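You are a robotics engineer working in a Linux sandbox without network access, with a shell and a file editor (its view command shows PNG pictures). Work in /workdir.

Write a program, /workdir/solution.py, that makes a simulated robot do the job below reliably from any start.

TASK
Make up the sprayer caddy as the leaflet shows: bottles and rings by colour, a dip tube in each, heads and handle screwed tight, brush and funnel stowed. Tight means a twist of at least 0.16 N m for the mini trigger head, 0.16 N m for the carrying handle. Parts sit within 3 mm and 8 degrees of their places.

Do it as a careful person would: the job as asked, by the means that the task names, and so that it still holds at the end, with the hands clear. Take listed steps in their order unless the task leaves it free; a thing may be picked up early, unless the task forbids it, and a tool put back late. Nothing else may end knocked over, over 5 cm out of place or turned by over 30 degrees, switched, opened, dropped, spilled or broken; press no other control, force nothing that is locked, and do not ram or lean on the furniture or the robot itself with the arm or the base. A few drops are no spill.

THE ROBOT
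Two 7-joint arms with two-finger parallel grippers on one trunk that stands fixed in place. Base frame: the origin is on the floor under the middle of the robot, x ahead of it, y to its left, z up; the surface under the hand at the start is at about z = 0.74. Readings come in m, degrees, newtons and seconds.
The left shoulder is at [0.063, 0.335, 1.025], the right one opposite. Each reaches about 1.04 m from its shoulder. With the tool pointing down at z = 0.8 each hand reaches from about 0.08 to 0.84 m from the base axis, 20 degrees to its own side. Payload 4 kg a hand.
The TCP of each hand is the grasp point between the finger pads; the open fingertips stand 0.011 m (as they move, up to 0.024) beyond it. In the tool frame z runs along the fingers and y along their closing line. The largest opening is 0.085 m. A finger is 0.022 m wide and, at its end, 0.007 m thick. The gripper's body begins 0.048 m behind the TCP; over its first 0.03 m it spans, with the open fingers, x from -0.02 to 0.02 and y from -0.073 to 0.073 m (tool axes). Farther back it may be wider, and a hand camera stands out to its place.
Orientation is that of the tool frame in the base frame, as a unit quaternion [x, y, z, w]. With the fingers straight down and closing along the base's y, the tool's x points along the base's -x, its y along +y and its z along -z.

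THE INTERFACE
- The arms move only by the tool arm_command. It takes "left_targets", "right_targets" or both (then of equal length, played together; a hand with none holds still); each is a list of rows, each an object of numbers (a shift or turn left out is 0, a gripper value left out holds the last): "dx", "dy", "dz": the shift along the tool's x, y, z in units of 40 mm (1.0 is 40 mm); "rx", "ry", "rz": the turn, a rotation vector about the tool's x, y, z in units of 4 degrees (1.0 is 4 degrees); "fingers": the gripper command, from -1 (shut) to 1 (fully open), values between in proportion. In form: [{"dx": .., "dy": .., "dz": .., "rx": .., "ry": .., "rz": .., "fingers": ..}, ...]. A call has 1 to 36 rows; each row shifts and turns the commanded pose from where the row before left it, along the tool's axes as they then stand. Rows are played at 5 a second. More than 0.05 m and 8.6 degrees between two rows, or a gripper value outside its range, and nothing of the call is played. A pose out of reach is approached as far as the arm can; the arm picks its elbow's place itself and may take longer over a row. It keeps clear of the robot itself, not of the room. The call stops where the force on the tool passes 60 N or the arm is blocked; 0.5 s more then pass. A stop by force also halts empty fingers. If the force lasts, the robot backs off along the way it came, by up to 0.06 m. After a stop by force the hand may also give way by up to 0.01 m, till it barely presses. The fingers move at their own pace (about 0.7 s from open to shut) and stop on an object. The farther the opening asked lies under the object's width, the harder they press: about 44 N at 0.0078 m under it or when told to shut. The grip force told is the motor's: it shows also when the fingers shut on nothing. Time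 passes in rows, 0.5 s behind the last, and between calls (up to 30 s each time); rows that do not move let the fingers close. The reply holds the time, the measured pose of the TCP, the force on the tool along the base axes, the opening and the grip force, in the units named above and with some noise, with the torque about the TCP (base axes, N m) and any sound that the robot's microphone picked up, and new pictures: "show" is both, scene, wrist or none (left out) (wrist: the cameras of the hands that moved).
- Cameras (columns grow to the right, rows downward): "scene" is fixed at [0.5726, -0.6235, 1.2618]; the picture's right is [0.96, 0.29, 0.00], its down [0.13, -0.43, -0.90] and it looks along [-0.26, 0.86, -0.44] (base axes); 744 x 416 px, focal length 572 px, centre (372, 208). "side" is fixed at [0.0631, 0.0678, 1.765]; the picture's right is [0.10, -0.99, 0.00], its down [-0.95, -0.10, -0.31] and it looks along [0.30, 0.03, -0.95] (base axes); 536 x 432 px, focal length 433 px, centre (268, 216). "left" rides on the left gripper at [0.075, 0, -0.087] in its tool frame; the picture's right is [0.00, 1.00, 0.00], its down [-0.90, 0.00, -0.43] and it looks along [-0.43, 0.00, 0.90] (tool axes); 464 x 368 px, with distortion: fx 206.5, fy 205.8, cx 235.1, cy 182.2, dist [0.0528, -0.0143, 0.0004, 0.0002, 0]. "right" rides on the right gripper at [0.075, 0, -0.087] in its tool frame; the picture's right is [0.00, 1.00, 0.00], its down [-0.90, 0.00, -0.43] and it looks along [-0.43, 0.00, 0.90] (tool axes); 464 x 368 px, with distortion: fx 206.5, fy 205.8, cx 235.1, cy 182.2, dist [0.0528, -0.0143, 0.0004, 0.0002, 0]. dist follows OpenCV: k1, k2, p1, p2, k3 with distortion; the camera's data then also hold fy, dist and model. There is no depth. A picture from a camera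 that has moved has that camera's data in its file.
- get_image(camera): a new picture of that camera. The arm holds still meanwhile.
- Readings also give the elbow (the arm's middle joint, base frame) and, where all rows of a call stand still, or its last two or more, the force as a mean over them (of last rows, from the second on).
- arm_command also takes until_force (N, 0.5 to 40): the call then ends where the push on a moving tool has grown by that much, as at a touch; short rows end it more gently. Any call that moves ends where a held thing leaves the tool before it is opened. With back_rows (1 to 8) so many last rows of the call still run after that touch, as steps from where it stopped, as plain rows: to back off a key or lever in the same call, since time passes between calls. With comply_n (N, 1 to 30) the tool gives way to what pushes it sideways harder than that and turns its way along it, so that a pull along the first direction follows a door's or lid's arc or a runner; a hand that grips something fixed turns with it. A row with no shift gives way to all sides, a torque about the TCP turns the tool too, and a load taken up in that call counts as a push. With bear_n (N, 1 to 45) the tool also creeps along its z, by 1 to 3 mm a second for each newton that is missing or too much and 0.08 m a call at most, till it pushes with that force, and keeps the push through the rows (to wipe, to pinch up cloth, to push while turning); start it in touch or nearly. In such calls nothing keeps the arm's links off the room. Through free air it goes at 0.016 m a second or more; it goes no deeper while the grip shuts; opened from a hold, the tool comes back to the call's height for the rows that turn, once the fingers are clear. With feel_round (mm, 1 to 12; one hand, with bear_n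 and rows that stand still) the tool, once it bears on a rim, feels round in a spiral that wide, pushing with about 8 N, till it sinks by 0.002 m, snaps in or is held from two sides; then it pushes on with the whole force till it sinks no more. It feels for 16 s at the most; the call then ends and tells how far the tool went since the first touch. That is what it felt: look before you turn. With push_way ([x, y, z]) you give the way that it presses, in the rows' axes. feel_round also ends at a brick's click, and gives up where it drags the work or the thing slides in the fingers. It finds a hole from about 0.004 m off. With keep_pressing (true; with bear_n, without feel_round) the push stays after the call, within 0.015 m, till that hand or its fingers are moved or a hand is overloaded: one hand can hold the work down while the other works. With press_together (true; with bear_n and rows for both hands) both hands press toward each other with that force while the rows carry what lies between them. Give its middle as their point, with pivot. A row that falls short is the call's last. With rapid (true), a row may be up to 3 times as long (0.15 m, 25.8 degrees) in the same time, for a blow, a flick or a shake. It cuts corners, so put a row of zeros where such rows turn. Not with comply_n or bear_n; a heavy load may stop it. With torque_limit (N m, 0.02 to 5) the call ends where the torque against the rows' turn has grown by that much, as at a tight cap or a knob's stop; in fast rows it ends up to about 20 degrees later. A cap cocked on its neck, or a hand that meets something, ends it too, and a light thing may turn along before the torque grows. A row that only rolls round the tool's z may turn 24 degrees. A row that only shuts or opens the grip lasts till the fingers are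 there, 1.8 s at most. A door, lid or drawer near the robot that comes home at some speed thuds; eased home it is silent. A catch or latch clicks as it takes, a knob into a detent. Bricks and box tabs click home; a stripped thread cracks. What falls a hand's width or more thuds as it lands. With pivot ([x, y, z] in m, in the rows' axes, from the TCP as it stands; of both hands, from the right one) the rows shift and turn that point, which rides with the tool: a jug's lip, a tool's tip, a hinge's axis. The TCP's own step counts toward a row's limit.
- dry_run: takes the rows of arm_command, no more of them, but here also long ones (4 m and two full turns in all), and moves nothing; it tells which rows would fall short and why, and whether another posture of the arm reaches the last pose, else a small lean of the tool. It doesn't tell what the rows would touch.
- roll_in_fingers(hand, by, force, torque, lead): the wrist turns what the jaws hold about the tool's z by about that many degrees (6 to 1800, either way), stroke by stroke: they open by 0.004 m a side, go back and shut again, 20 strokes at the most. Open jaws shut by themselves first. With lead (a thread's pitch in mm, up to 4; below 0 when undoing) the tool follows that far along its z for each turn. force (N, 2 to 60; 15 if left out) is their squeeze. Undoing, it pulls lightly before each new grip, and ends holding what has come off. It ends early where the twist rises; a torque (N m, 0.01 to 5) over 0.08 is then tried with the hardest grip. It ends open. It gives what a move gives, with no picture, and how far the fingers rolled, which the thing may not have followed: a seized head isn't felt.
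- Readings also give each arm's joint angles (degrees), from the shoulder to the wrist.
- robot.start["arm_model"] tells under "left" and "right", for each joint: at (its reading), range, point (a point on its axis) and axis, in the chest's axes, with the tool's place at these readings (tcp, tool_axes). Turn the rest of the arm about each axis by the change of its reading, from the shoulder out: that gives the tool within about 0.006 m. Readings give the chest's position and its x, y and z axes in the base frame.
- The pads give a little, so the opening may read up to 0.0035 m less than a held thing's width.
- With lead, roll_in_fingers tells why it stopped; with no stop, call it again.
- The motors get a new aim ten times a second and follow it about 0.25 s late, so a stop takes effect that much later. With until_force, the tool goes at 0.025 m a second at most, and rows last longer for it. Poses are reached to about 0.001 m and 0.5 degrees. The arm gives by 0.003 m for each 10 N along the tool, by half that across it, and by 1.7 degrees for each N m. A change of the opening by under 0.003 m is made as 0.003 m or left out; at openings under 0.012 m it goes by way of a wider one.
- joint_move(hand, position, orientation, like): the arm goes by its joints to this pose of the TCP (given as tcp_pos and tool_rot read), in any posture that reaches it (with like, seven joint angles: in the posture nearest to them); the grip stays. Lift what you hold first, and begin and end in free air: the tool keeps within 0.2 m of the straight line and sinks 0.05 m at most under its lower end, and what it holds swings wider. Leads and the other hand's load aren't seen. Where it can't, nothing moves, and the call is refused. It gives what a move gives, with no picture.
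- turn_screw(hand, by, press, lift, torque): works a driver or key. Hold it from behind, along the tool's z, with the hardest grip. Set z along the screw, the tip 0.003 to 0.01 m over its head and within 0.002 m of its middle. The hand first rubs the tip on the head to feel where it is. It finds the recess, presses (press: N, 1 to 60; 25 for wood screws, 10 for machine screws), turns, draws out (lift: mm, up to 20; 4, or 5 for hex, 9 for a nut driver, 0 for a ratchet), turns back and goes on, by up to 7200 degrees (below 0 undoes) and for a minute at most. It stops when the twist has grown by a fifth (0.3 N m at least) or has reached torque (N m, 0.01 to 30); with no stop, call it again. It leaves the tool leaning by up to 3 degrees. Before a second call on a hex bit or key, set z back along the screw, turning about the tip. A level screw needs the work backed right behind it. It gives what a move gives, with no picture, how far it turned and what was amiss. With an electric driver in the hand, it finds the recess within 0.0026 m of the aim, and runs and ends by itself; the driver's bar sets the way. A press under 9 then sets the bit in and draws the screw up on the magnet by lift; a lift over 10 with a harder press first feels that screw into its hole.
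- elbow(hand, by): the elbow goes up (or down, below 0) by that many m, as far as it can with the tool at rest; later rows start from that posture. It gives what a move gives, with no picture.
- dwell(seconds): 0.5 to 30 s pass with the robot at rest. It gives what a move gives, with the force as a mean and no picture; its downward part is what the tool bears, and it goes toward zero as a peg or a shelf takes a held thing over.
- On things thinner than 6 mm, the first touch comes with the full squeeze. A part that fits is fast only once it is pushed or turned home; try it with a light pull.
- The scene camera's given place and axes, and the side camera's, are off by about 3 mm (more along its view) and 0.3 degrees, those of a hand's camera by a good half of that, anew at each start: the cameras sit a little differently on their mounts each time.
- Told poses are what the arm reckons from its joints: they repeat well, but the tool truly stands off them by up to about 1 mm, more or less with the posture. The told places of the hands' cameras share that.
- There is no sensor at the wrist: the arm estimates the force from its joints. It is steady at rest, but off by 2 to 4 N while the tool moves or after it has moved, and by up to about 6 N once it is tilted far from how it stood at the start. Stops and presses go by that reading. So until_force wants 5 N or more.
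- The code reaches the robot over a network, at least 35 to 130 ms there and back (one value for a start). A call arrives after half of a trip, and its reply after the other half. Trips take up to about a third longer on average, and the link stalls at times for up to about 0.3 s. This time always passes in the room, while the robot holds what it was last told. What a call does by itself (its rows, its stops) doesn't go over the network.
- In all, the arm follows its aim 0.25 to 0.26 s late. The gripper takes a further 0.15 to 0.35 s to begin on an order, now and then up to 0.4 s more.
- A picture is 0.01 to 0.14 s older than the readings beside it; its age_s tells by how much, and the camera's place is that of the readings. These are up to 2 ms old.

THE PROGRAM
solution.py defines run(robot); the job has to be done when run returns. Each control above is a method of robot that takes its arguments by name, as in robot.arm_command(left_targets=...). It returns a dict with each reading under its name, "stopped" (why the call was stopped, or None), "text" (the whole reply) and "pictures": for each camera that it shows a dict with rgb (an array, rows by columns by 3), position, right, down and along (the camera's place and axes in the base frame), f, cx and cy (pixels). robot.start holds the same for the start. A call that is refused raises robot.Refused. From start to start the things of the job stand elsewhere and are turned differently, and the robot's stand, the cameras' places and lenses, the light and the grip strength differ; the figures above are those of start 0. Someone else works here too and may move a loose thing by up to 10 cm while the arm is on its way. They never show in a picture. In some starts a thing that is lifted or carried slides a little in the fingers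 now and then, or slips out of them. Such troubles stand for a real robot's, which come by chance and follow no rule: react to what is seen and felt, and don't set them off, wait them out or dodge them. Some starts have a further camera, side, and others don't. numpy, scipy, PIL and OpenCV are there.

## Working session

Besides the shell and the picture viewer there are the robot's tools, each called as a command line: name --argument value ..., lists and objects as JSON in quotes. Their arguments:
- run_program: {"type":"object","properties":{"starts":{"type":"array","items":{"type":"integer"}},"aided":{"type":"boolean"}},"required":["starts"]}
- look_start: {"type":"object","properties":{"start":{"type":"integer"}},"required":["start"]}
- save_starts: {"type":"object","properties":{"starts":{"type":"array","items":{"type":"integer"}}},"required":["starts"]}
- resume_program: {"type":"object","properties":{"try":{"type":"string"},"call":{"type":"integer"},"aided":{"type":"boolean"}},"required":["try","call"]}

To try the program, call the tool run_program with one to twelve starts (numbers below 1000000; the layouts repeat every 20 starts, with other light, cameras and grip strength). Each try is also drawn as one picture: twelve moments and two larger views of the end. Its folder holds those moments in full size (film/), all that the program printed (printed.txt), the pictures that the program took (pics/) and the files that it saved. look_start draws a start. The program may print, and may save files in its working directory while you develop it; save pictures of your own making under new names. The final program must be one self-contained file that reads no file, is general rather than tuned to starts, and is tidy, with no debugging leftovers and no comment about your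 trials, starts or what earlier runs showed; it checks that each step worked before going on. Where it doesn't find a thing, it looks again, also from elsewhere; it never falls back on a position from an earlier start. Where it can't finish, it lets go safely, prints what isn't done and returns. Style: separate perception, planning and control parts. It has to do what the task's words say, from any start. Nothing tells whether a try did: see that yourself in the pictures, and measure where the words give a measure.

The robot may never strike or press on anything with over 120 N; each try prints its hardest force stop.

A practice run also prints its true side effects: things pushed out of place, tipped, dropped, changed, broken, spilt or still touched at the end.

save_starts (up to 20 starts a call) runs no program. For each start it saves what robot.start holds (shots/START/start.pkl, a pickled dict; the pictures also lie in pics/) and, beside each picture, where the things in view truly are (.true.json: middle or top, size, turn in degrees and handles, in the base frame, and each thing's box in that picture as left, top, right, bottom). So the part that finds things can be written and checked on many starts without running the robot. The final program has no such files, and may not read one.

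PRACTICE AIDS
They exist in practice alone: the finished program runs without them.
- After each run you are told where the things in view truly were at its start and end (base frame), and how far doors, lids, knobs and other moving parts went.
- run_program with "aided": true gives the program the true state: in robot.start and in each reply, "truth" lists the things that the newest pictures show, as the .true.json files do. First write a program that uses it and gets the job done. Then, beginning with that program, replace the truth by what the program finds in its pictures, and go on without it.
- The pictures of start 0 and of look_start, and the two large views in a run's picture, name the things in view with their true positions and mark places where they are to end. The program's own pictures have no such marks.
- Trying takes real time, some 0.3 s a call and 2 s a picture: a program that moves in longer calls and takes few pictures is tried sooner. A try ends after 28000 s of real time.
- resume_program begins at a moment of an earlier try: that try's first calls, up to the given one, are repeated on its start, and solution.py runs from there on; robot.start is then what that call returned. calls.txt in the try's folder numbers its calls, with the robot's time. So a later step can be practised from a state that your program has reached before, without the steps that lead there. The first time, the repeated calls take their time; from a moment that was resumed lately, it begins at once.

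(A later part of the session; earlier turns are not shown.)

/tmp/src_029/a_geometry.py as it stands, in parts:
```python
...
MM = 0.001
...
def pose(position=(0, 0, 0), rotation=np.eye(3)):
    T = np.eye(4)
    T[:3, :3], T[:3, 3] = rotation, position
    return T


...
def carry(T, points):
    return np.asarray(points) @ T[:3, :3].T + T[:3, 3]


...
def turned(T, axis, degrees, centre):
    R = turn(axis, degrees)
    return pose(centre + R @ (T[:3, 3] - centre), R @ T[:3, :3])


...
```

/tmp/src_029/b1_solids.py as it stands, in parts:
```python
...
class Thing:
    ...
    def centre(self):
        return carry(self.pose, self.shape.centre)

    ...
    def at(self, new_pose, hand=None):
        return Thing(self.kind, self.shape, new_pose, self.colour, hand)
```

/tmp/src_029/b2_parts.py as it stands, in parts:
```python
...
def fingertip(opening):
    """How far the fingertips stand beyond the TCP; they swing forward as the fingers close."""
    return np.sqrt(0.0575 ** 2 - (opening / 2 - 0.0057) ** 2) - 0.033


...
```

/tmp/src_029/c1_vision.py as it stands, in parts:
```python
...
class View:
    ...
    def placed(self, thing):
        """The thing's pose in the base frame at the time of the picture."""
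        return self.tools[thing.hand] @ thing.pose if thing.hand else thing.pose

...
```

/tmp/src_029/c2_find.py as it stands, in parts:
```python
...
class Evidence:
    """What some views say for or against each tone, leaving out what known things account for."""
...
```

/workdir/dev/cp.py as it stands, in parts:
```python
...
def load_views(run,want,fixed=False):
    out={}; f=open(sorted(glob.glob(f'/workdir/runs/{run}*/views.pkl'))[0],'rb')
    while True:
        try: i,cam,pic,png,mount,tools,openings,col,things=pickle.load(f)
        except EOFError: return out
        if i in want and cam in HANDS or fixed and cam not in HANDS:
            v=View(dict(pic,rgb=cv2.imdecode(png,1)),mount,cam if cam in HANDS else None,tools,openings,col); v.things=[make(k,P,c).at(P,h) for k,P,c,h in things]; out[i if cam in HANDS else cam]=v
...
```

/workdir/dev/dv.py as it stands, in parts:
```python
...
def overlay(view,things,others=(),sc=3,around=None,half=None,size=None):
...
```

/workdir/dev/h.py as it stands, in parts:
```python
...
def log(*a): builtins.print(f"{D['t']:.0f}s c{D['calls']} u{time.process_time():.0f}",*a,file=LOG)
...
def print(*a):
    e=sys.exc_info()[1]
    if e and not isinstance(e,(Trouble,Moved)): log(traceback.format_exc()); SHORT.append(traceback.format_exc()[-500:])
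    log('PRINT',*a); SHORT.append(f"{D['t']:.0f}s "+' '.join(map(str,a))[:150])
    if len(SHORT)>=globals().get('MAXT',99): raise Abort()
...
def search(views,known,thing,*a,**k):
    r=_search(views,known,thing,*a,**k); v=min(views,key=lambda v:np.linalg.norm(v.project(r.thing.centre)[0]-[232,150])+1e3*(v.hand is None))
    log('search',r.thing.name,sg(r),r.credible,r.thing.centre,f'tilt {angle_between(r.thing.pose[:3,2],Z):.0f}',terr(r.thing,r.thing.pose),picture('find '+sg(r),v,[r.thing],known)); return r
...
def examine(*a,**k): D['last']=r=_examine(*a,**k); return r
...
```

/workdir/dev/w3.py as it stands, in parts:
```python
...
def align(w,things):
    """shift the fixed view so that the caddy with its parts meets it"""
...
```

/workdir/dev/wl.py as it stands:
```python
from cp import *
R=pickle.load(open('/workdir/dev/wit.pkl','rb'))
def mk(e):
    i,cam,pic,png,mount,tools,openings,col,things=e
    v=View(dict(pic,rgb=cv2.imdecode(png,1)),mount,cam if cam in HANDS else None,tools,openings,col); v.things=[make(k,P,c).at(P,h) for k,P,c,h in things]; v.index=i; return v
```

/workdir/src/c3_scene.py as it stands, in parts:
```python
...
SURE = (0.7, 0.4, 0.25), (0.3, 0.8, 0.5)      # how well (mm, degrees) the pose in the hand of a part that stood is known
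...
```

```bash
cd /workdir && cat > dev/w4.py <<'EOF'
from w3 import *
sel=[('33','760s'),('33','820s'),('34','913s'),('34','1083s'),('34','1265s'),('34','1365s'),('32','1520s'),('31','1061s')]
ims=[]
for r in R:
    if (r['run'][-2:],r['t']) not in sel: continue
    w=mk(r['raw'][r['wit']]); h=mk(r['raw'][r['loads'][-1]]); things=w.things; part=next(t for t in things if t.hand)
    s,sh=align(w,things)
    others=[t for t in things if t is not part]; ev=Evidence([h,w],others); pinch=(fingertip(h.openings[part.hand])-5*MM)*Z
    f=examine(ev,part.at(part.pose,part.hand),(4,0.5,4),(0.7,5,1),pinch,(3,2,1.3,.9,.7))
    c=carry(w.placed(part),[0,0,-0.005])
    near=[t for t in others if t.kind in('ring','tube','bottle') and np.linalg.norm(t.centre[:2]-c[:2])<.02]
    print(r['run'],r['t'],r['line'][:150],'seat',r['seat'],'nominal',near[0].pose[:3,3])
    ims.append(overlay(w,[f.thing]+near,things,8,c,0.05,380)); ims.append(overlay(h,[f.thing]+near,things,4,carry(h.placed(part),[0,0,0.0]),0.045,380))
im=np.vstack([np.hstack(ims[k:k+4]) for k in range(0,16,4)]); cv2.imwrite('/workdir/v/m.png',im[...,::-1])
EOF
python3 dev/w4.py
```

```text
030_start31 1061s 1061s c657 u72  load head m-0.10 s0.71 d[-0.1  0.   0.6] r[-0.8  0.1 -0. ] [ 0.4  0.  53.9]  v122 SLID px2.2 ov137 seat [0.6215, 0.0585, 0.842] nominal [0.621 0.059 0.746]
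030_start32 1520s 1520s c916 u93  load head m-0.14 s0.69 d[-0.1  0.1 -0.5] r[0.1 0.1 0. ] [-0.3  0.1 52.9]  v156  px0.7 ov162 seat [0.5621, 0.133, 0.842] nominal [0.56  0.132 0.746]
030_start33 760s 760s c490 u66  load head m-0.46 s0.69 d[ 0.3 -1.2  0.1] r[ 0.  -0.2 -0.1] [ 0.3 -1.2 53.4]  v100  px0.8 ov118 seat [0.5841, 0.0105, 0.842] nominal [0.584 0.011 0.746]
030_start33 820s 820s c543 u67  load head m-0.41 s0.72 d[ 0.5 -1.1 -0. ] r[ 0.1  0.6 -0.2] [ 0.5 -1.1 53.3]  v104  px0.4 ov121 seat [0.5836, 0.0114, 0.842] nominal [0.584 0.011 0.746]
030_start34 913s 913s c556 u61  load head m-0.38 s0.69 d[-0.1  0.1  0.5] r[-0.1 -0.1 -0.4] [-4.4  0.4 62.1]  v107  px0.3 ov124 seat [0.4992, 0.1529, 0.842] nominal [0.498 0.154 0.746]
030_start34 1083s 1083s c689 u65  load head m-0.27 s0.71 d[-2.  -0.1  0.8] r[-0.  -2.5  0.1] [ 0.2 -0.3 53.9]  v121  px0.3 ov136 seat [0.6058, 0.0639, 0.842] nominal [0.606 0.064 0.746]
030_start34 1265s 1265s c825 u69  load head m-0.26 s0.77 d[-0.9  0.5  0.5] r[-0.3 -0.4 -0.3] [-0.2  1.1 52.2]  v136  px0.7 ov150 seat [0.5987, 0.1618, 0.842] nominal [0.598 0.162 0.746]
030_start34 1365s 1365s c901 u71  load head m-0.24 s0.71 d[0.4 0.6 0. ] r[-0.   0.2  0.1] [-0.   0.6 54. ]  v145  px0.7 ov157 seat [0.4981, 0.1534, 0.842] nominal [0.498 0.154 0.746]
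```

View /workdir/v/m.png

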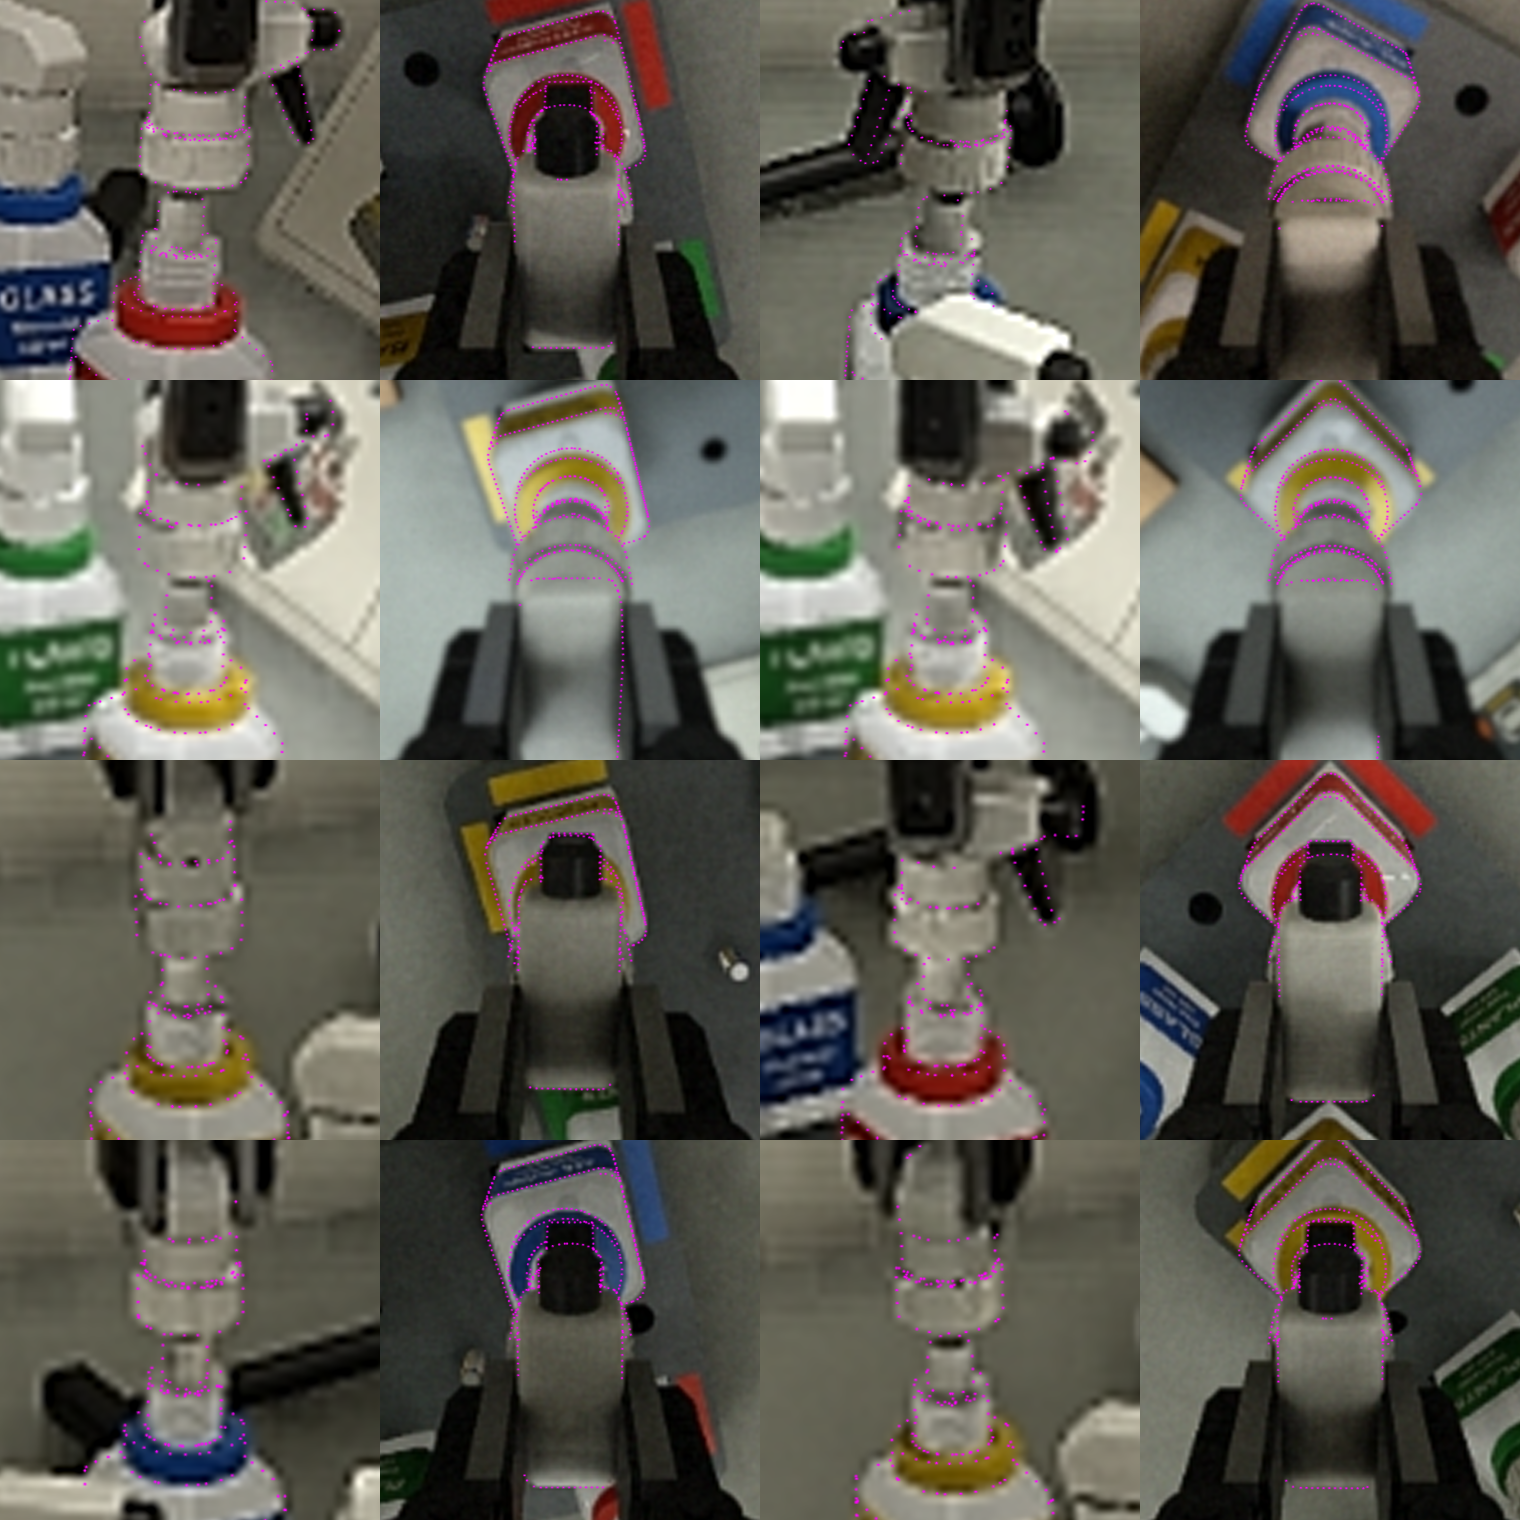

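```bash
cd /workdir && cat > dev/w5.py <<'EOF'
import re,glob,numpy as np
pts=[]
for f in sorted(glob.glob('/workdir/runs/0[23]*/log.txt')):
    if f.split('/')[3]<'026': continue
    on=False
    for l in open(f):
        if ' FIT head' in l: on=True; zs=[]
        if on and "until_force': 7.0" in l: zs.append([float(x) for x in re.search(r"\} \[(.*?)\]",l).group(1).split()])
        if on and ' in: head' in l:
            on=False; z=np.array(zs)*1000
            if 'True' in l and len(z)>1 and z[-2,2]-z[-1,2]>3:
                d=z[:-1]-z[-1]; pts+=[(np.hypot(*p[:2]),p[2]) for p in d]
                if len(z)>5: print(f.split('/')[3],l.split()[0],' '.join(f'({p[0]:.1f},{p[1]:.1f}):{p[2]:.1f}' for p in d))
p=np.array(pts)
for a,b in zip(np.arange(0,4.5,.5),np.arange(.5,5,.5)):
    s=p[(p[:,0]>=a)&(p[:,0]<b)]; print(a,b,len(s),np.histogram(s[:,1],np.arange(3,9.1,.5))[0])
EOF
python3 dev/w5.py; cat src/e2_grasps.py; sed -n 1,298p src/e3_plan.py
```

```text
026_start10 1169s (1.6,0.6):4.8 (1.9,0.2):6.2 (2.0,0.2):6.5 (1.7,-0.7):6.7 (2.2,1.0):6.5 (2.3,-0.4):6.7 (1.3,0.6):4.5
026_start11 684s (0.1,0.8):5.0 (-0.5,1.5):5.1 (-0.1,0.0):6.7 (-1.1,1.4):4.9 (0.5,0.9):4.8 (-0.7,0.6):4.4 (-0.1,1.5):4.9 (0.1,1.4):4.8
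026_start12 829s (0.8,1.2):6.7 (0.6,0.6):6.7 (1.8,1.7):6.9 (0.3,0.5):6.2 (1.8,1.6):6.8 (1.2,0.4):6.6 (0.8,1.6):6.6 (-0.9,0.1):4.5 (2.8,1.7):6.6
026_start14 1639s (-0.9,1.8):6.7 (0.0,0.8):4.2 (-1.0,1.9):6.6 (0.3,1.8):4.8 (-1.7,1.9):6.5 (0.0,2.4):6.7 (-1.6,0.4):6.7
026_start15 994s (0.5,1.5):5.2 (-0.8,1.5):4.6 (0.8,0.7):5.1 (-0.5,1.2):6.0 (1.1,1.8):5.0
026_start15 1174s (-0.5,0.0):4.9 (0.5,1.2):4.9 (-1.0,0.2):4.9 (-0.6,1.1):4.8 (-0.2,0.2):4.8 (-0.6,0.9):4.9
026_start18 1097s (-0.6,-0.9):5.1 (-1.3,-0.1):4.3 (0.8,-1.2):6.3 (-1.4,-0.9):5.1 (0.9,0.1):6.5 (-0.9,-1.1):6.7
029_start21 976s (0.3,-0.1):6.8 (0.2,0.4):4.7 (1.1,-1.4):6.5 (-0.5,-0.4):6.5 (1.3,-1.0):6.8 (0.2,-0.8):6.7
030_start31 1085s (0.7,-1.2):4.8 (1.2,-0.5):4.9 (-0.3,-1.3):6.7 (1.0,-0.5):6.4 (-0.3,-1.1):5.0
030_start32 1571s (0.9,1.3):4.9 (1.2,1.7):5.2 (0.6,1.0):5.0 (0.9,2.7):5.1 (0.7,0.5):5.1 (0.2,1.9):5.2 (1.5,1.4):6.8 (1.8,1.6):6.8 (0.0,1.4):4.9 (1.9,2.3):6.8 (0.0,1.0):6.2 (1.1,3.3):6.8
030_start33 868s (-1.6,-0.1):4.6 (-3.0,-1.7):5.2 (-1.5,0.1):6.8 (-1.7,-1.4):5.2 (-1.4,0.9):6.7 (-1.7,-2.0):5.2 (-2.5,0.9):6.7 (-3.9,0.9):6.9 (-0.4,-1.9):5.3 (-4.2,0.3):6.9 (-0.2,-1.1):6.9 (-4.3,-0.7):7.0
030_start34 1404s (-0.2,-1.3):6.6 (0.8,-0.6):7.0 (0.1,-1.7):5.2 (-0.4,-0.1):6.8 (0.5,-1.8):5.1 (-0.4,-1.3):5.3 (0.5,-1.6):5.3 (1.2,0.2):6.9 (-0.7,-2.2):6.9
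0.0 0.5 5 [0 0 0 2 0 0 0 3 0 0 0 0]
0.5 1.0 33 [0 0 3 6 9 0 3 7 5 0 0 0]
1.0 1.5 49 [ 0  0  2 13 17  0  6 10  1  0  0  0]
1.5 2.0 34 [ 0  0  0  8 11  0  2 12  1  0  0  0]
2.0 2.5 18 [ 0  0  0  0  4  1  1 12  0  0  0  0]
2.5 3.0 6 [0 0 0 0 2 0 0 4 0 0 0 0]
3.0 3.5 3 [0 0 0 0 1 0 0 2 0 0 0 0]
3.5 4.0 0 [0 0 0 0 0 0 0 0 0 0 0 0]
4.0 4.5 3 [0 0 0 0 0 0 0 2 1 0 0 0]
# ======================================================================================
# Planning: grasps
# ======================================================================================

@dataclass(eq=False)
class Grasp:
    tool: np.ndarray    # the tool's pose in the part's frame
    width: float
    cost: float
    final: bool         # whether the part can be fitted with it


def pinches(width, edge, tilts, sides=(0,), end=1, overlap=6.0, offset=0.0, cost=0.0, final=False):
    """Grasps across a part's z axis, given in millimetres.

    The fingers come from the top (end 1) or the bottom (end -1), lean by the tilt, and reach as far as the edge.
    Coming from the side, they pass the axis by the overlap. The offset moves them along their closing line.
    """
    grasps = []
    for tilt, side, flip in itertools.product(tilts, sides, (1, -1)):
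        radial, closing = turn(Z, side).T[:2]
        sin, cos = np.sin(np.radians(tilt)), np.cos(np.radians(tilt))
        approach, across = sin * radial - end * cos * Z, cos * radial + end * sin * Z
        corner = np.interp(tilt, [0, 15, 45, 70, 90], [-11, -5, 0, overlap / 2, overlap]) * radial + edge * Z
        tcp = (corner + 11 * across + offset * closing) * MM - fingertip(width * MM) * approach
        axes = np.array([np.cross(flip * closing, approach), flip * closing, approach]).T
        grasps.append(Grasp(pose(tcp, axes), width * MM, cost + (tilt / 100 if final else 0), final))
    return grasps


def clamps(width, middle, closing, overlap=4.0, cost=0.0):
    """Grasps from both sides (y) of a part, closing along its x or z through a point, given in millimetres."""
    grasps = []
    for side, lean, flip in itertools.product((1, -1), (0, 20, -20, 40, -40), (1, -1)):
        approach = turn(closing, lean) @ (side * Y)
        tcp = (np.array(middle) + overlap * approach) * MM - fingertip(width * MM) * approach
        axes = np.array([np.cross(flip * closing, approach), flip * closing, approach]).T
        grasps.append(Grasp(pose(tcp, axes), width * MM, cost + abs(lean) / 200, False))
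    return grasps


def shows_end(shape, grasp):
    """How much the hand's own camera sees of the end of the part that goes in first."""
    end = shape.corners[shape.corners[:, 2] < shape.low[2] + 4 * MM]
    in_tool = carry(invert(grasp.tool), end)
    in_camera = carry(invert(CAMERA), in_tool)
    seen = np.abs(in_camera[:, 1]) < 0.8 * in_camera[:, 2]
    seen &= ~hand_shape(round(grasp.width, 3), False).hides(CAMERA[:3, 3], in_tool)
    return (seen & ~shape.hides(carry(grasp.tool, CAMERA[:3, 3]), end)).mean()


@lru_cache(maxsize=None)
def grasps_of(kind):
    around = range(0, 360, 30)
    if kind == "bottle":
        grasps = (pinches(42, 48, (0, 15, 30, 45), final=True)
                  + pinches(19.4, 84, (0, 15, 30), sides=(0, 30, 60), cost=0.6, final=True)
                  + pinches(42, 8, (70, 90), overlap=10, cost=0.2) + pinches(42, 30, (70, 90), overlap=10, end=-1, cost=0.2))
    elif kind == "ring":
        grasps = pinches(32, 1.8, (0, 10, 20, 30, 45), final=True)
    elif kind == "tube":
        grasps = (pinches(12, 87.5, (0, 12, 24, 36), final=True) + pinches(12, 87.5, (60, 90), overlap=4, cost=0.3)
                  + pinches(13, 82, (60, 90), end=-1, overlap=4, cost=0.3) + pinches(4.2, 25, (90,), overlap=2, cost=0.5))
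    elif kind == "brush":
        grasps = (pinches(14.7, 80, (0, 15, 30, 45, 60), final=True) + pinches(14.7, 88, (30, 45, 60), cost=0.3, final=True)
                  + pinches(11.8, 10, (70, 90), overlap=4, cost=0.2) + pinches(11.8, 45, (45, 70), end=-1, overlap=4, cost=0.2))
    elif kind == "funnel":
        grasps = (pinches(44, 55, (0, 20, 40, 60), final=True) + pinches(4.6, 56, (0,), offset=19.7, cost=0.3, final=True)
                  + pinches(44, 55, (90,), overlap=8, cost=0.2) + pinches(8.6, 26, (45, 70, 90), end=-1, overlap=4, cost=0.3)
                  + pinches(44, 68, (45, 70), end=-1, cost=0.4))
    elif kind == "handle":
        grasps = pinches(16.2, 131, (0,), final=True) + pinches(16.2, 131, (25, 45), sides=(0, 180), cost=0.3)
        for edge in (40, 65, 90):
            grasps += pinches(14, edge, (50, 70, 90), around, cost=abs(edge - 65) / 200)
            grasps += pinches(14, edge + 22, (50, 70), around, end=-1, cost=abs(edge - 65) / 200)
    else:
        grasps = (pinches(18.4, 29, (0,), final=True)
                  + pinches(18.4, 29, (25, 45, 70, 90), sides=(0, 180), overlap=10, cost=0.4)
                  + pinches(27, 8, (45, 70, 90), range(0, 360, 15), end=-1, overlap=7, cost=0.25)
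                  + pinches(27, 14, (0, 25, 45, 70, 90), range(0, 360, 15), end=-1, overlap=7)
                  + pinches(27, 11, (70, 90), range(0, 360, 15), end=-1, overlap=3, cost=0.35)
                  + pinches(27, 1, (45, 70), around, overlap=7, cost=0.3)
                  + clamps(45.8, (2, 0, 22.9), Z, cost=0.3) + clamps(49.5, (9.8, 0, 38), X, cost=0.5))
    shape = shape_of(kind, "red")
    part = [Thing(kind, shape, np.eye(4))]
    grasps = [grasp for grasp in grasps if grasp.width < 5 * MM and kind == "funnel"
              or separation(whole_hand(grasp.width + 0.008), grasp.tool, part) > 1 * MM]
    shown = {grasp: shows_end(shape, grasp) for grasp in grasps if grasp.final}
    for grasp, share in shown.items():
        grasp.cost += 0.7 * ramp(share / max(shown.values()), 0.65, 0.1)
    return grasps
# ======================================================================================
# Planning: bringing a part from where it is to where it belongs
# ======================================================================================

BACK_OFF = 0.045        # how far from a grasp the open hand stands before it goes in
HOVER = 0.006           # how far over its slot's mouth a part is lined up
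TIGHTENING = dict(left=1, right=-1)     # the way the last joint goes while it tightens a thread
MEETING_POINTS = np.array([[0.46, 0.03, 1.01], [0.52, 0.0, 1.03], [0.44, -0.04, 1.04]])


@dataclass(eq=False)
class Stop:
    """A hand at a resting part, to take it or to leave it there."""
    hand: str
    grasp: Grasp
    place: np.ndarray           # the part's pose
    cost: float
    opening: float = None       # of the hand while it comes or goes empty
    rise: float = None          # the part moves straight up or down by this much
    way: np.ndarray = None      # and above that, by this vector from or to the open
    in_slot: bool = False

    @property
    def tool(self):
        return self.place @ self.grasp.tool

    @property
    def backed_off(self):
        return advanced(self.tool, -BACK_OFF)

    @property
    def lifted(self):
        return shifted(self.tool, self.rise * Z)

    @property
    def clear(self):
        return shifted(self.lifted, self.way)


@dataclass(eq=False)
class Meeting:
    """One hand passing a part to the other."""
    taker: str
    grasp: Grasp                # the taker's
    place: np.ndarray           # the part's pose
    cost: float


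@dataclass
class Plan:
    """How a whole way to the slot begins: the grip, and where the part goes from there."""
    cost: float = np.inf
    start: Stop = None
    step: object = None         # a Stop or a Meeting


def cheapest(options, default=None):
    return min(options, key=lambda option: option.cost, default=default)


def are_near(tools, T):
    """For each tool pose, whether it is much the same as the given one."""
    alike = np.einsum("nij,ij->n", tools[:, :3, :3], T[:3, :3]) > 1 + 2 * np.cos(np.radians(25))
    return alike & (np.linalg.norm(tools[:, :3, 3] - T[:3, 3], axis=1) < 0.025)


@lru_cache(maxsize=4096)
def side_by_side(kind, held, grasp):
    """The ways in which a second hand can take its grasp while the first has the part, with their costs."""
    found = []
    giver, taker = (whole_hand(g.width + 0.014) for g in (held, grasp))
    for spin in spins(KINDS[kind].turns, 12):
        tool = spin @ grasp.tool
        room = FAR if angle_between(tool[:3, 2], held.tool[:3, 2]) > 60 else 0
        for giver_back, taker_back in ((0, 0), (0, 0.02), (0.02, 0), (0, BACK_OFF), (BACK_OFF, 0)):
            other = Thing("gripper", giver, advanced(held.tool, -giver_back))
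            room = separation(taker, advanced(tool, -taker_back), [other], room)
        if room > 4 * MM:
            found.append((0.5 * ramp(room, 0.012, 0.004), Grasp(tool, grasp.width, grasp.cost, grasp.final)))
    return sorted(found, key=lambda entry: entry[0])


class Planner:
    """Chooses hands and grasps for one part: straight to its slot, by a handover, or by setting it down on the way."""

    HANDOVER_COST, SET_DOWN_COST = 1.2, 1.8

    def __init__(self, arms, things, bench, joints, part, least_room=1.5 * MM, misses=()):
        self.arms, self.bench, self.joints, self.part, self.least_room = arms, bench, joints, part, least_room
        self.misses = misses        # tool poses at which a step has failed
        self.things = [thing for thing in things if thing is not part and not thing.hand]
        self.nodes = list(itertools.product(HANDS, grasps_of(part.kind)))
        self.spaces = {hand: Space(arms[hand], self.things, bench, arms[OTHER[hand]].trunk) for hand in HANDS}
        self.meetings = {}

    def complete(self, stop, rise, ways):
        """Checks the stop for room and works out how the hand comes and goes; False if there is too little."""
        space, grasp, tool = self.spaces[stop.hand], stop.grasp, stop.tool
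        rooms = []
        for play in (0.007, 0.004):
            shape = whole_hand(grasp.width + 2 * play)
            room = space.room(shape, tool)
            if room > self.least_room:
                room = min([room] + [space.room(shape, advanced(tool, -BACK_OFF * k / 3)) for k in (1, 2, 3)])
            rooms.append((min(room, 3 * MM) + play / 4, room, grasp.width + 2 * play))
            if room > 3 * MM:
                break
        _, room, stop.opening = max(rooms)
        if room < self.least_room:
            return False
        stop.rise = rise
        room = min([room] + [space.room(whole_hand(grasp.width), T) for T in line(tool, stop.lifted, 0.015)])
        load = self.part.at(invert(grasp.tool))
        for stop.way in ways if room > self.least_room else ():
            way_room = min(min(space.room(whole_hand(grasp.width), T), separation(load.shape, T @ load.pose, self.things))
                           for T in line(stop.lifted, stop.clear, 0.01))
            if way_room > self.least_room and space.arm.solve(stop.clear)[1][0] > 1:
                stop.cost += 0.6 * ramp(min(room, way_room), 5 * MM, 0) + 0.15 * (stop.opening < grasp.width + 0.01)
                return True
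        return False

    def stops(self, nodes, places, rise, ways=(0.02 * Z,), preference=None):
        """For each (hand, grasp) that can work at one of the places, its best stop."""
        found = {}
        for hand in HANDS:
            arm, space = self.arms[hand], self.spaces[hand]
            options = [Stop(hand, grasp, place, grasp.cost) for owner, grasp in nodes if owner == hand for place in places]
            options = [stop for stop in options if stop.tool[2, 2] < 0.1
                       and space.bounds(whole_hand(stop.grasp.width + 0.008), stop.tool) > self.least_room]
            if not options:
                continue
            tools = np.array([[stop.tool, stop.backed_off, shifted(stop.tool, (rise + 0.02) * Z)] for stop in options])
            q, margins = arm.solve(tools)
            elbow_room = space.elbow_room(q).reshape(-1, 3).min(axis=1)
            q, margins = q.reshape(-1, 3, 7), margins.reshape(-1, 3).min(axis=1)
            good = (margins > 1) & (elbow_room > 0.012) & (np.ptp(q, axis=1).max(axis=1) < 60)
            costs = 0.4 * ramp(margins, 14, 0) + 0.2 * (1 + tools[:, 0, 2, 2]) + 0.3 * ramp(elbow_room, 0.035, 0.012)
            costs += 0.4 * ramp(np.abs(tools[:, 0, 1, 3] - arm.shoulder[1]), 0.45, 0.7)
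            costs += preference(options, q[:, 0]) if preference else np.abs(q[:, 0, 6] - self.joints[hand][6]) / 1200
            costs += 0.3 * sum(are_near(tools[:, 0], miss) for miss in self.misses) ** 2
            for k in np.flatnonzero(good)[np.argsort(costs[good])]:
                stop, node = options[k], (hand, options[k].grasp)
                stop.cost += costs[k]
                rivals = found.get(node, [])
                if len(rivals) < 3 and all(stop.cost < rival.cost - 0.1 for rival in rivals) and self.complete(stop, rise, ways):
                    found[node] = rivals + [stop]
        return {node: cheapest(stops) for node, stops in found.items()}

    def picks(self, nodes, place):
        """The stops at which the part can be taken from a place and lifted free of what it rests in."""
        heights = np.arange(0.012, 0.13, 0.004)
        free = (h for h in heights if separation(self.part.shape, shifted(place, h * Z), self.things) > 4 * MM)
        return self.stops(nodes, place @ spins(KINDS[self.part.kind].turns), next(free, heights[-1]) + 4 * MM)

    def fittings(self, slot, seat, nodes):
        """The stops at which the part can go into its slot."""
        ways = [0.02 * Z]
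        if slot.fit.slide:
            ways = [0.07 * Z, 0.07 * seat[:3, 1] * np.sign(slot.spot[1]) + 0.01 * Z]
        elif slot.kind == "handle":
            sides = sorted((sign * axis for axis in seat[:3, :2].T for sign in (1, -1)), key=lambda side: side @ [1, 0.5, 0])
            ways = [0.1 * Z] + [0.12 * side + 0.01 * Z for side in sides[:2]]

        def room_to_tighten(options, q):
            """The last joint should have far to go, and a nozzle or the handle's bar should end up clear of the holes."""
            costs = np.abs(q[:, 6] + 130 * TIGHTENING[options[0].hand]) / 1000
            ends = np.array([heading(seat[:3, :2].T @ stop.place[:3, 0]) for stop in options]) - slot.fit.winding
            if slot.kind == "handle":
                return costs + 0.8 * ramp(np.abs(wrap(ends - 5, 180)), 10, 70)
            hole = np.array(BRUSH_HOLE if slot.spot[1] > 0 else FUNNEL_HOLE) * MM
            return costs + 0.4 * ramp(np.abs(wrap(ends - 25 - heading(hole - slot.spot))), 100, 50)

        ends = self.stops([node for node in nodes if node[1].final],
                          shifted(seat, slot.fit.slide * Z) @ spins(4 if slot.kind == "bottle" else 0),
                          slot.fit.depth - slot.fit.slide + HOVER, ways, room_to_tighten if slot.fit.thread else None)
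        for stop in ends.values():
            stop.in_slot = True
        return ends

    def meeting(self, giver, held, grasp):
        """Where in the air the other hand can take the part over with the grasp; None if nowhere."""
        taker, best = OTHER[giver], None
        for tightness, turned_grasp in side_by_side(self.part.kind, held, grasp)[:4]:
            grasps = {giver: held, taker: turned_grasp}
            across = unit(grasps["right"].tool[:3, 2] - grasps["left"].tool[:3, 2])
            middle = (held.tool[:3, 3] + turned_grasp.tool[:3, 3]) / 2
            turns = [turn(Z, yaw) @ turn(X, lean) @ turn(Y, roll) @ swing(across, Y)
                     for yaw in (0, -25, 25) for lean in (0, -20, 20) for roll in range(0, 360, 20)]
            places = np.array([pose(point - R @ middle, R) for R in turns for point in MEETING_POINTS
                               if max(R[2] @ g.tool[:3, 2] for g in grasps.values()) < 0.1]).reshape(-1, 4, 4)
            if not len(places):
                continue
            costs, postures = np.full(len(places), tightness), {}
            for hand, g in grasps.items():
                postures[hand], margins = self.arms[hand].solve(places @ g.tool)
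                costs += 0.3 * ramp(margins, 30, 8) + 0.15 * (1 + (places @ g.tool)[:, 2, 2]) + 99 * (margins < 8)
                costs += np.abs(postures[hand][:, 6] - self.joints[hand][6]) / 2000
            for k in np.argsort(costs)[:12]:
                if costs[k] < (best.cost if best else 9) and self.can_meet(places[k], grasps, {h: postures[h][k] for h in HANDS}):
                    best = Meeting(taker, turned_grasp, places[k], costs[k])
                    break
        return best

    def can_meet(self, place, grasps, postures):
        for hand, other in OTHER.items():
            arm, tool = self.arms[hand], place @ grasps[hand].tool
            space = Space(arm, self.things, self.bench, self.arms[other].balls(postures[other])[0])
            tools = [tool, advanced(tool, -BACK_OFF - 0.02)]
            q, margins = arm.solve(tools)
            if (margins.min() < 4 or space.elbow_room(q).min() < FAR
                    or min(space.room(whole_hand(grasps[hand].width + 0.014), T) for T in tools) < FAR):
                return False
        return separation(self.part.shape, place, self.things) >= FAR

    def connect(self, starts, ends):
        """The cheapest way from a start to an end, both given by (hand, grasp), with one handover at most."""
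        best = cheapest((Plan(starts[node].cost + ends[node].cost, starts[node], ends[node])
                         for node in starts if node in ends), Plan())
        pairs = [(start.cost + end.cost + self.HANDOVER_COST, start, end)
                 for start, end in itertools.product(starts.values(), ends.values()) if start.hand != end.hand]
        for cost, start, end in sorted(pairs, key=lambda pair: pair[0])[:80]:
            if cost < best.cost - 0.3:
                key = start.hand, start.grasp, end.grasp
                if key not in self.meetings:
                    self.meetings[key] = self.meeting(*key)
                if self.meetings[key] and cost + self.meetings[key].cost < best.cost:
                    best = Plan(cost + self.meetings[key].cost, start, self.meetings[key])
        return best

    def from_rest(self, place, ends):
        """The picks at a place, and the best plan that begins with one of them."""
        starts = self.picks(list(ends), place)
        if cheapest((Plan(starts[node].cost + ends[node].cost) for node in starts), Plan()).cost > self.HANDOVER_COST + 0.3:
            starts |= self.picks([node for node in self.nodes if node not in ends], place)
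        return starts, self.connect(starts, ends)

    def free_spots(self, count):
        """Points on the table with much room round them, the roomiest first."""
        edge, wall = self.bench.bears_from, self.bench.wall
        spots = box(np.arange(edge + 0.07, 0.66, 0.015), np.arange(-0.1, wall - 0.08, 0.015), [TABLE])
        room = np.minimum(0.1, np.minimum(wall - 0.04 - spots[:, 1], spots[:, 0] - edge - 0.02))
        for thing, height in itertools.product(self.things, (0.01, 0.1)):
            room = np.minimum(room, thing.shape.distance(carry(invert(thing.pose), spots + height * Z)))
        room -= 0.05 * np.linalg.norm(spots[:, :2] - [0.45, 0.15], axis=1)
        chosen = []
        for spot in spots[np.argsort(-room)]:
            if len(chosen) < count and all(np.linalg.norm(spot - other) > 0.07 for other in chosen):
                chosen.append(spot)
        return chosen

    def set_downs(self, nodes, spots=3, sector=360):
        """Stops at which the part can be left on the table, grouped by spot, way of resting and sector of its heading."""
        kind, shape = KINDS[self.part.kind], self.part.shape
        for spot, up, first in itertools.product(self.free_spots(spots), kind.ups[:kind.steady], range(0, 360, sector)):
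            places = []
            for yaw, spin in itertools.product(range(first, first + sector, 30), spins(1 if up[2] > 0.99 else kind.turns, 2)):
                R = turn(Z, yaw) @ swing(up, Z) @ spin[:3, :3]
                places.append(pose(spot - [*(R @ shape.centre)[:2], (shape.corners @ R[2]).min()], R))
            places = [place for place in places if separation(shape, place, self.things) > 0.015
                      and carry(place, shape.corners)[:, 0].min() > self.bench.bears_from + 0.02]
            yield self.stops(nodes, places, 0.015)

    def detour(self, starts, ends):
        """The cheapest plan that sets the part down and takes it up anew."""
        def by_way_of(stops, rival):
            first = cheapest((Plan(starts[node].cost + stop.cost + self.SET_DOWN_COST, starts[node], stop)
                              for node, stop in stops.items()), Plan())
            if first.cost >= rival.cost - 0.6:
                return rival
            first.cost += self.from_rest(first.step.place, ends)[1].cost
            return cheapest([rival, first])

        best = Plan()
        nodes = sorted(starts, key=lambda node: starts[node].cost)[:12]
        for stops in self.set_downs(nodes):
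            best = by_way_of(stops, best)
        for stops in self.set_downs(nodes, 6, 60):
            if best.start:
                break
            best = by_way_of(stops, best)
        return best

    def plan(self, slot, seat, held=None, detours=True):
        """The plan for a resting part, or for one that is held with a grasp."""
        if held:
            node = self.part.hand, held
            starts = {node: Stop(*node, None, 0.0)}
            best = self.connect(starts, self.fittings(slot, seat, [node]))
            if best.cost < held.cost + self.HANDOVER_COST:
                return best
            ends = self.fittings(slot, seat, self.nodes)
            best = cheapest([best, self.connect(starts, ends)])
        else:
            ends = self.fittings(slot, seat, self.nodes)
            starts, best = self.from_rest(self.part.pose, ends)
        if detours and ends and best.cost > self.HANDOVER_COST + self.SET_DOWN_COST + 0.5:
            best = cheapest([best, self.detour(starts, ends)])
        return best
```

```bash
cd /workdir && grep -n -E "FIT brush" runs/030_start37/log.txt | head; awk '/FIT brush/{c++} c==1' runs/030_start37/log.txt | head -60 | cut -c1-230 | grep -v "\. off"
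```

```text
1477:1663s c990 u96 FIT brush right tilt 14 w15 at [0.6624 0.0984 0.8652] cost 0.27 open 0.029 rise 0.023
1608:1808s c1061 u125 FIT brush right tilt 16 w15 at [0.6592 0.0983 0.8628] cost 0.16 open 0.029 rise 0.023
1663s c990 u96 FIT brush right tilt 14 w15 at [0.6624 0.0984 0.8652] cost 0.27 open 0.029 rise 0.023
1665s c991 u96    . arm_c r 4  [ 0.5138 -0.1855  1.0175] F [0.1, -1.4, -0.2] Mz 0.01 w 0.0148 23.7 q [24 36 14 64 -7 96  4]
1673s c992 u96    . joint r 0  [0.642  0.0757 1.0173] F [-0.3, 0.5, -1.2] Mz 0.07 w 0.0148 24.2 q [  32   54    3   28  -12   88 -138]
1674s c993 u96    . arm_c r 2  [0.6624 0.099  0.9782] F [-1.0, 0.2, 0.2] Mz 0.06 w 0.0148 23.7 q [  32   62    4   19  -12   89 -140]
1675s c994 u96    . arm_c r 2  [0.6624 0.0981 0.9778] F [-1.1, 1.0, -0.5] Mz 0.02 w 0.0148 23.8 q [  32   61    4   19  -12   89 -140]
1675s c995 u96  recheck caddy True m-0.10 s0.69 d[-0.7 -0.2  0. ] r[-0.  -0.   0.1]  v177 
1675s c995 u96  aim [0.6615 0.0982 0.746 ] d[0. 0. 0.] r[0. 0. 0.] ov179
1677s c996 u96    . arm_c r 2 {'until_force': 12.0} [0.6619 0.0985 0.9585] F [-1.3, 0.4, -1.4] Mz 0.11 w 0.0148 24.2 q [  32   60    4   25  -12   84 -139]
1680s c997 u96    . arm_c r 7 {'until_force': 12.0} [0.6617 0.0984 0.8895] F [-0.6, -0.5, -2.4] Mz 0.15 w 0.0148 23.4 q [  32   61    3   36  -13   72 -137]
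1681s c998 u96    . arm_c r 2  [0.6621 0.0984 0.8905] F [-0.4, -0.4, -2.1] Mz 0.1 w 0.0148 23.8 q [  32   61    3   36  -13   72 -137]
1681s c999 u96  recheck caddy True m-0.12 s0.64 d[0.1 0.3 0. ] r[ 0.  0. -0.]  v178 
1681s c999 u97  load brush m-0.30 s0.68 d[-6.8 -0.6 -2.2] r[ 0.4 -7.1 -0.1] [ 19.7  -0.6 101.4]  v178 SLID px4.1 ov180
1681s c999 u97  aim [0.6617 0.0985 0.746 ] d[0. 0. 0.] r[0. 0. 0.] ov181
1684s c1000 u97    . arm_c r 1 {'until_force': 12.0} [0.6631 0.1038 0.8849] F [1.8, -1.0, -0.2] Mz 0.02 w 0.0148 24.4 q [  34   71    6   14  -11   89 -141]
1684s c1001 u97    . arm_c r 2  [0.6632 0.1033 0.8846] F [1.9, -1.4, -0.5] Mz 0.04 w 0.0148 23.7 q [  34   71    6   14  -11   89 -141]
1684s c1002 u97  recheck caddy True m-0.12 s0.62 d[0.1 0.2 0. ] r[ 0.  -0.  -0.1]  v179 
1684s c1002 u98  load brush m-0.32 s0.64 d[-12.4   0.4  -9.9] r[ -0.7 -12.8  -0.4] [ 7.3 -0.2 91.5]  v179 SLID px8.8 ov182
1684s c1002 u98  aim [0.6618 0.0986 0.746 ] d[0. 0. 0.] r[0. 0. 0.] ov183
1686s c1003 u98    . arm_c r 2 {'until_force': 12.0} [0.6633 0.1044 0.8825] F [1.1, -1.3, -1.8] Mz -0.03 w 0.0148 24.3 q [  34   76    8    2  -12   97 -143] right hand out of reach, approached as far as the arm can: row 1 (row 1:
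1688s c1004 u98    . arm_c r 2  [0.6633 0.1042 0.8824] F [1.1, -1.4, -1.7] Mz -0.03 w 0.0148 23.6 q [  34   76    8    2  -12   97 -143]
1688s c1005 u99  recheck caddy True m-0.07 s0.61 d[0.  0.1 0. ] r[-0. -0. -0.]  v180 
1688s c1005 u99  load brush m-0.31 s0.61 d[ 0.2 -0.  -0.8] r[ 0.1 -0.4  0.1] [ 7.5 -0.3 90.7]  v180  px0.3 ov184
1688s c1005 u99  aim [0.6618 0.0987 0.746 ] d[0. 0. 0.] r[0. 0. 0.] ov185
1690s c1006 u99    . arm_c r 2 {'until_force': 12.0} [0.6624 0.1036 0.8819] F [0.9, -0.9, -1.7] Mz -0.04 w 0.0148 24.2 q [  34   75    8    5  -12   96 -142] right hand out of reach, approached as far as the arm can: row 1 (row 1:
1690s c1006 u99 REFUSED arm_command row 1 steps farther than a row can; nothing moved
1690s c1007 u99 Traceback (most recent call last):
  File "solution.py", line 2867, in attempt
    step(*arguments)
    ~~~~^^^^^^^^^^^^
  File "solution.py", line 2839, in advance
    return self.carry_on(self.slot, part)
           ~~~~~~~~~~~~~^^^^^^^^^^^^^^^^^
  File "solution.py", line 2827, in carry_on
    return self.hands.fit(part, slot, step) if step.in_slot else self.hands.set_down(part, step)
           ~~~~~~~~~~~~~~^^^^^^^^^^^^^^^^^^
  File "solution.py", line 2953, in g
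    r=f(self,*a,**k)
  File "solution.py", line 2590, in fit
    is_in = self.press_in(part, slot, stop)
  File "solution.py", line 2953, in g
    r=f(self,*a,**k)
  File "solution.py", line 2953, in g
    r=f(self,*a,**k)
  File "solution.py", line 2554, in press_in
    self.body.play(hand, poses, until_force=TOUCH)
    ~~~~~~~~~~~~~~^^^^^^^^^^^^^^^^^^^^^^^^^^^^^^^^
  File "solution.py", line 2165, in play
    arrived = self.command(hand, rows + [dict(dx=0.0)] * still, **options)
  File "solution.py", line 2142, in command
    self.readings = self.robot.arm_command(**{f"{hand}_targets": rows[first:first + 36]}, **options)
                    ~~~~~~~~~~~~~~~~~~~~~~^^^^^^^^^^^^^^^^^^^^^^^^^^^^^^^^^^^^^^^^^^^^^^^^^^^^^^^^^^
  File "solution.py", line 2930, in f
    try: r=getattr(s.r,n)(**k)
           ~~~~~~~~~~~~~~^^^^^
           ~~~~~~~~~~~~^^
```

```bash
cd /workdir && cat > dev/b1.py <<'EOF'
from cp import *
V=load_views('030_start37',{176,177,178,179})
ims=[]
p0=next(t for t in V[177].things if t.hand).pose.copy()
for i in (176,177,178,179):
    v=V[i]; part=next(t for t in v.things if t.hand); others=[t for t in v.things if t is not part]; ev=Evidence([v],others)
    pinch=(fingertip(v.openings[part.hand])-5*MM)*Z
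    for a in (0,-7,-20):
        s=examine(ev,part.at(turned(p0,Y,a,pinch),part.hand),*SURE,blurs=(2,1.3,.9,.7)); print(i,a,f'{s.support:.2f} {s.match:.2f} {s.edges} w{s.weight:.0f}')
        if a!=-7 and i>176: ims.append(overlay(v,[s.thing],others,4,carry(v.tools['right'],[0.01,0,0.04]),0.06,480))
cv2.imwrite('/workdir/v/m.png',np.vstack([np.hstack(ims[0::2]),np.hstack(ims[1::2])])[...,::-1])
EOF
python3 dev/b1.py
```

```text
176 0 0.77 -0.57 108 w46
176 -7 0.65 -0.52 108 w32
176 -20 0.39 -0.40 96 w4
177 0 0.72 -0.26 111 w41
177 -7 0.63 -0.26 107 w30
177 -20 0.47 -0.33 92 w11
178 0 0.62 -0.34 94 w25
178 -7 0.63 -0.33 95 w27
178 -20 0.50 -0.36 97 w15
179 0 0.65 -0.27 97 w29
179 -7 0.61 -0.24 101 w27
179 -20 0.46 -0.33 96 w10
```

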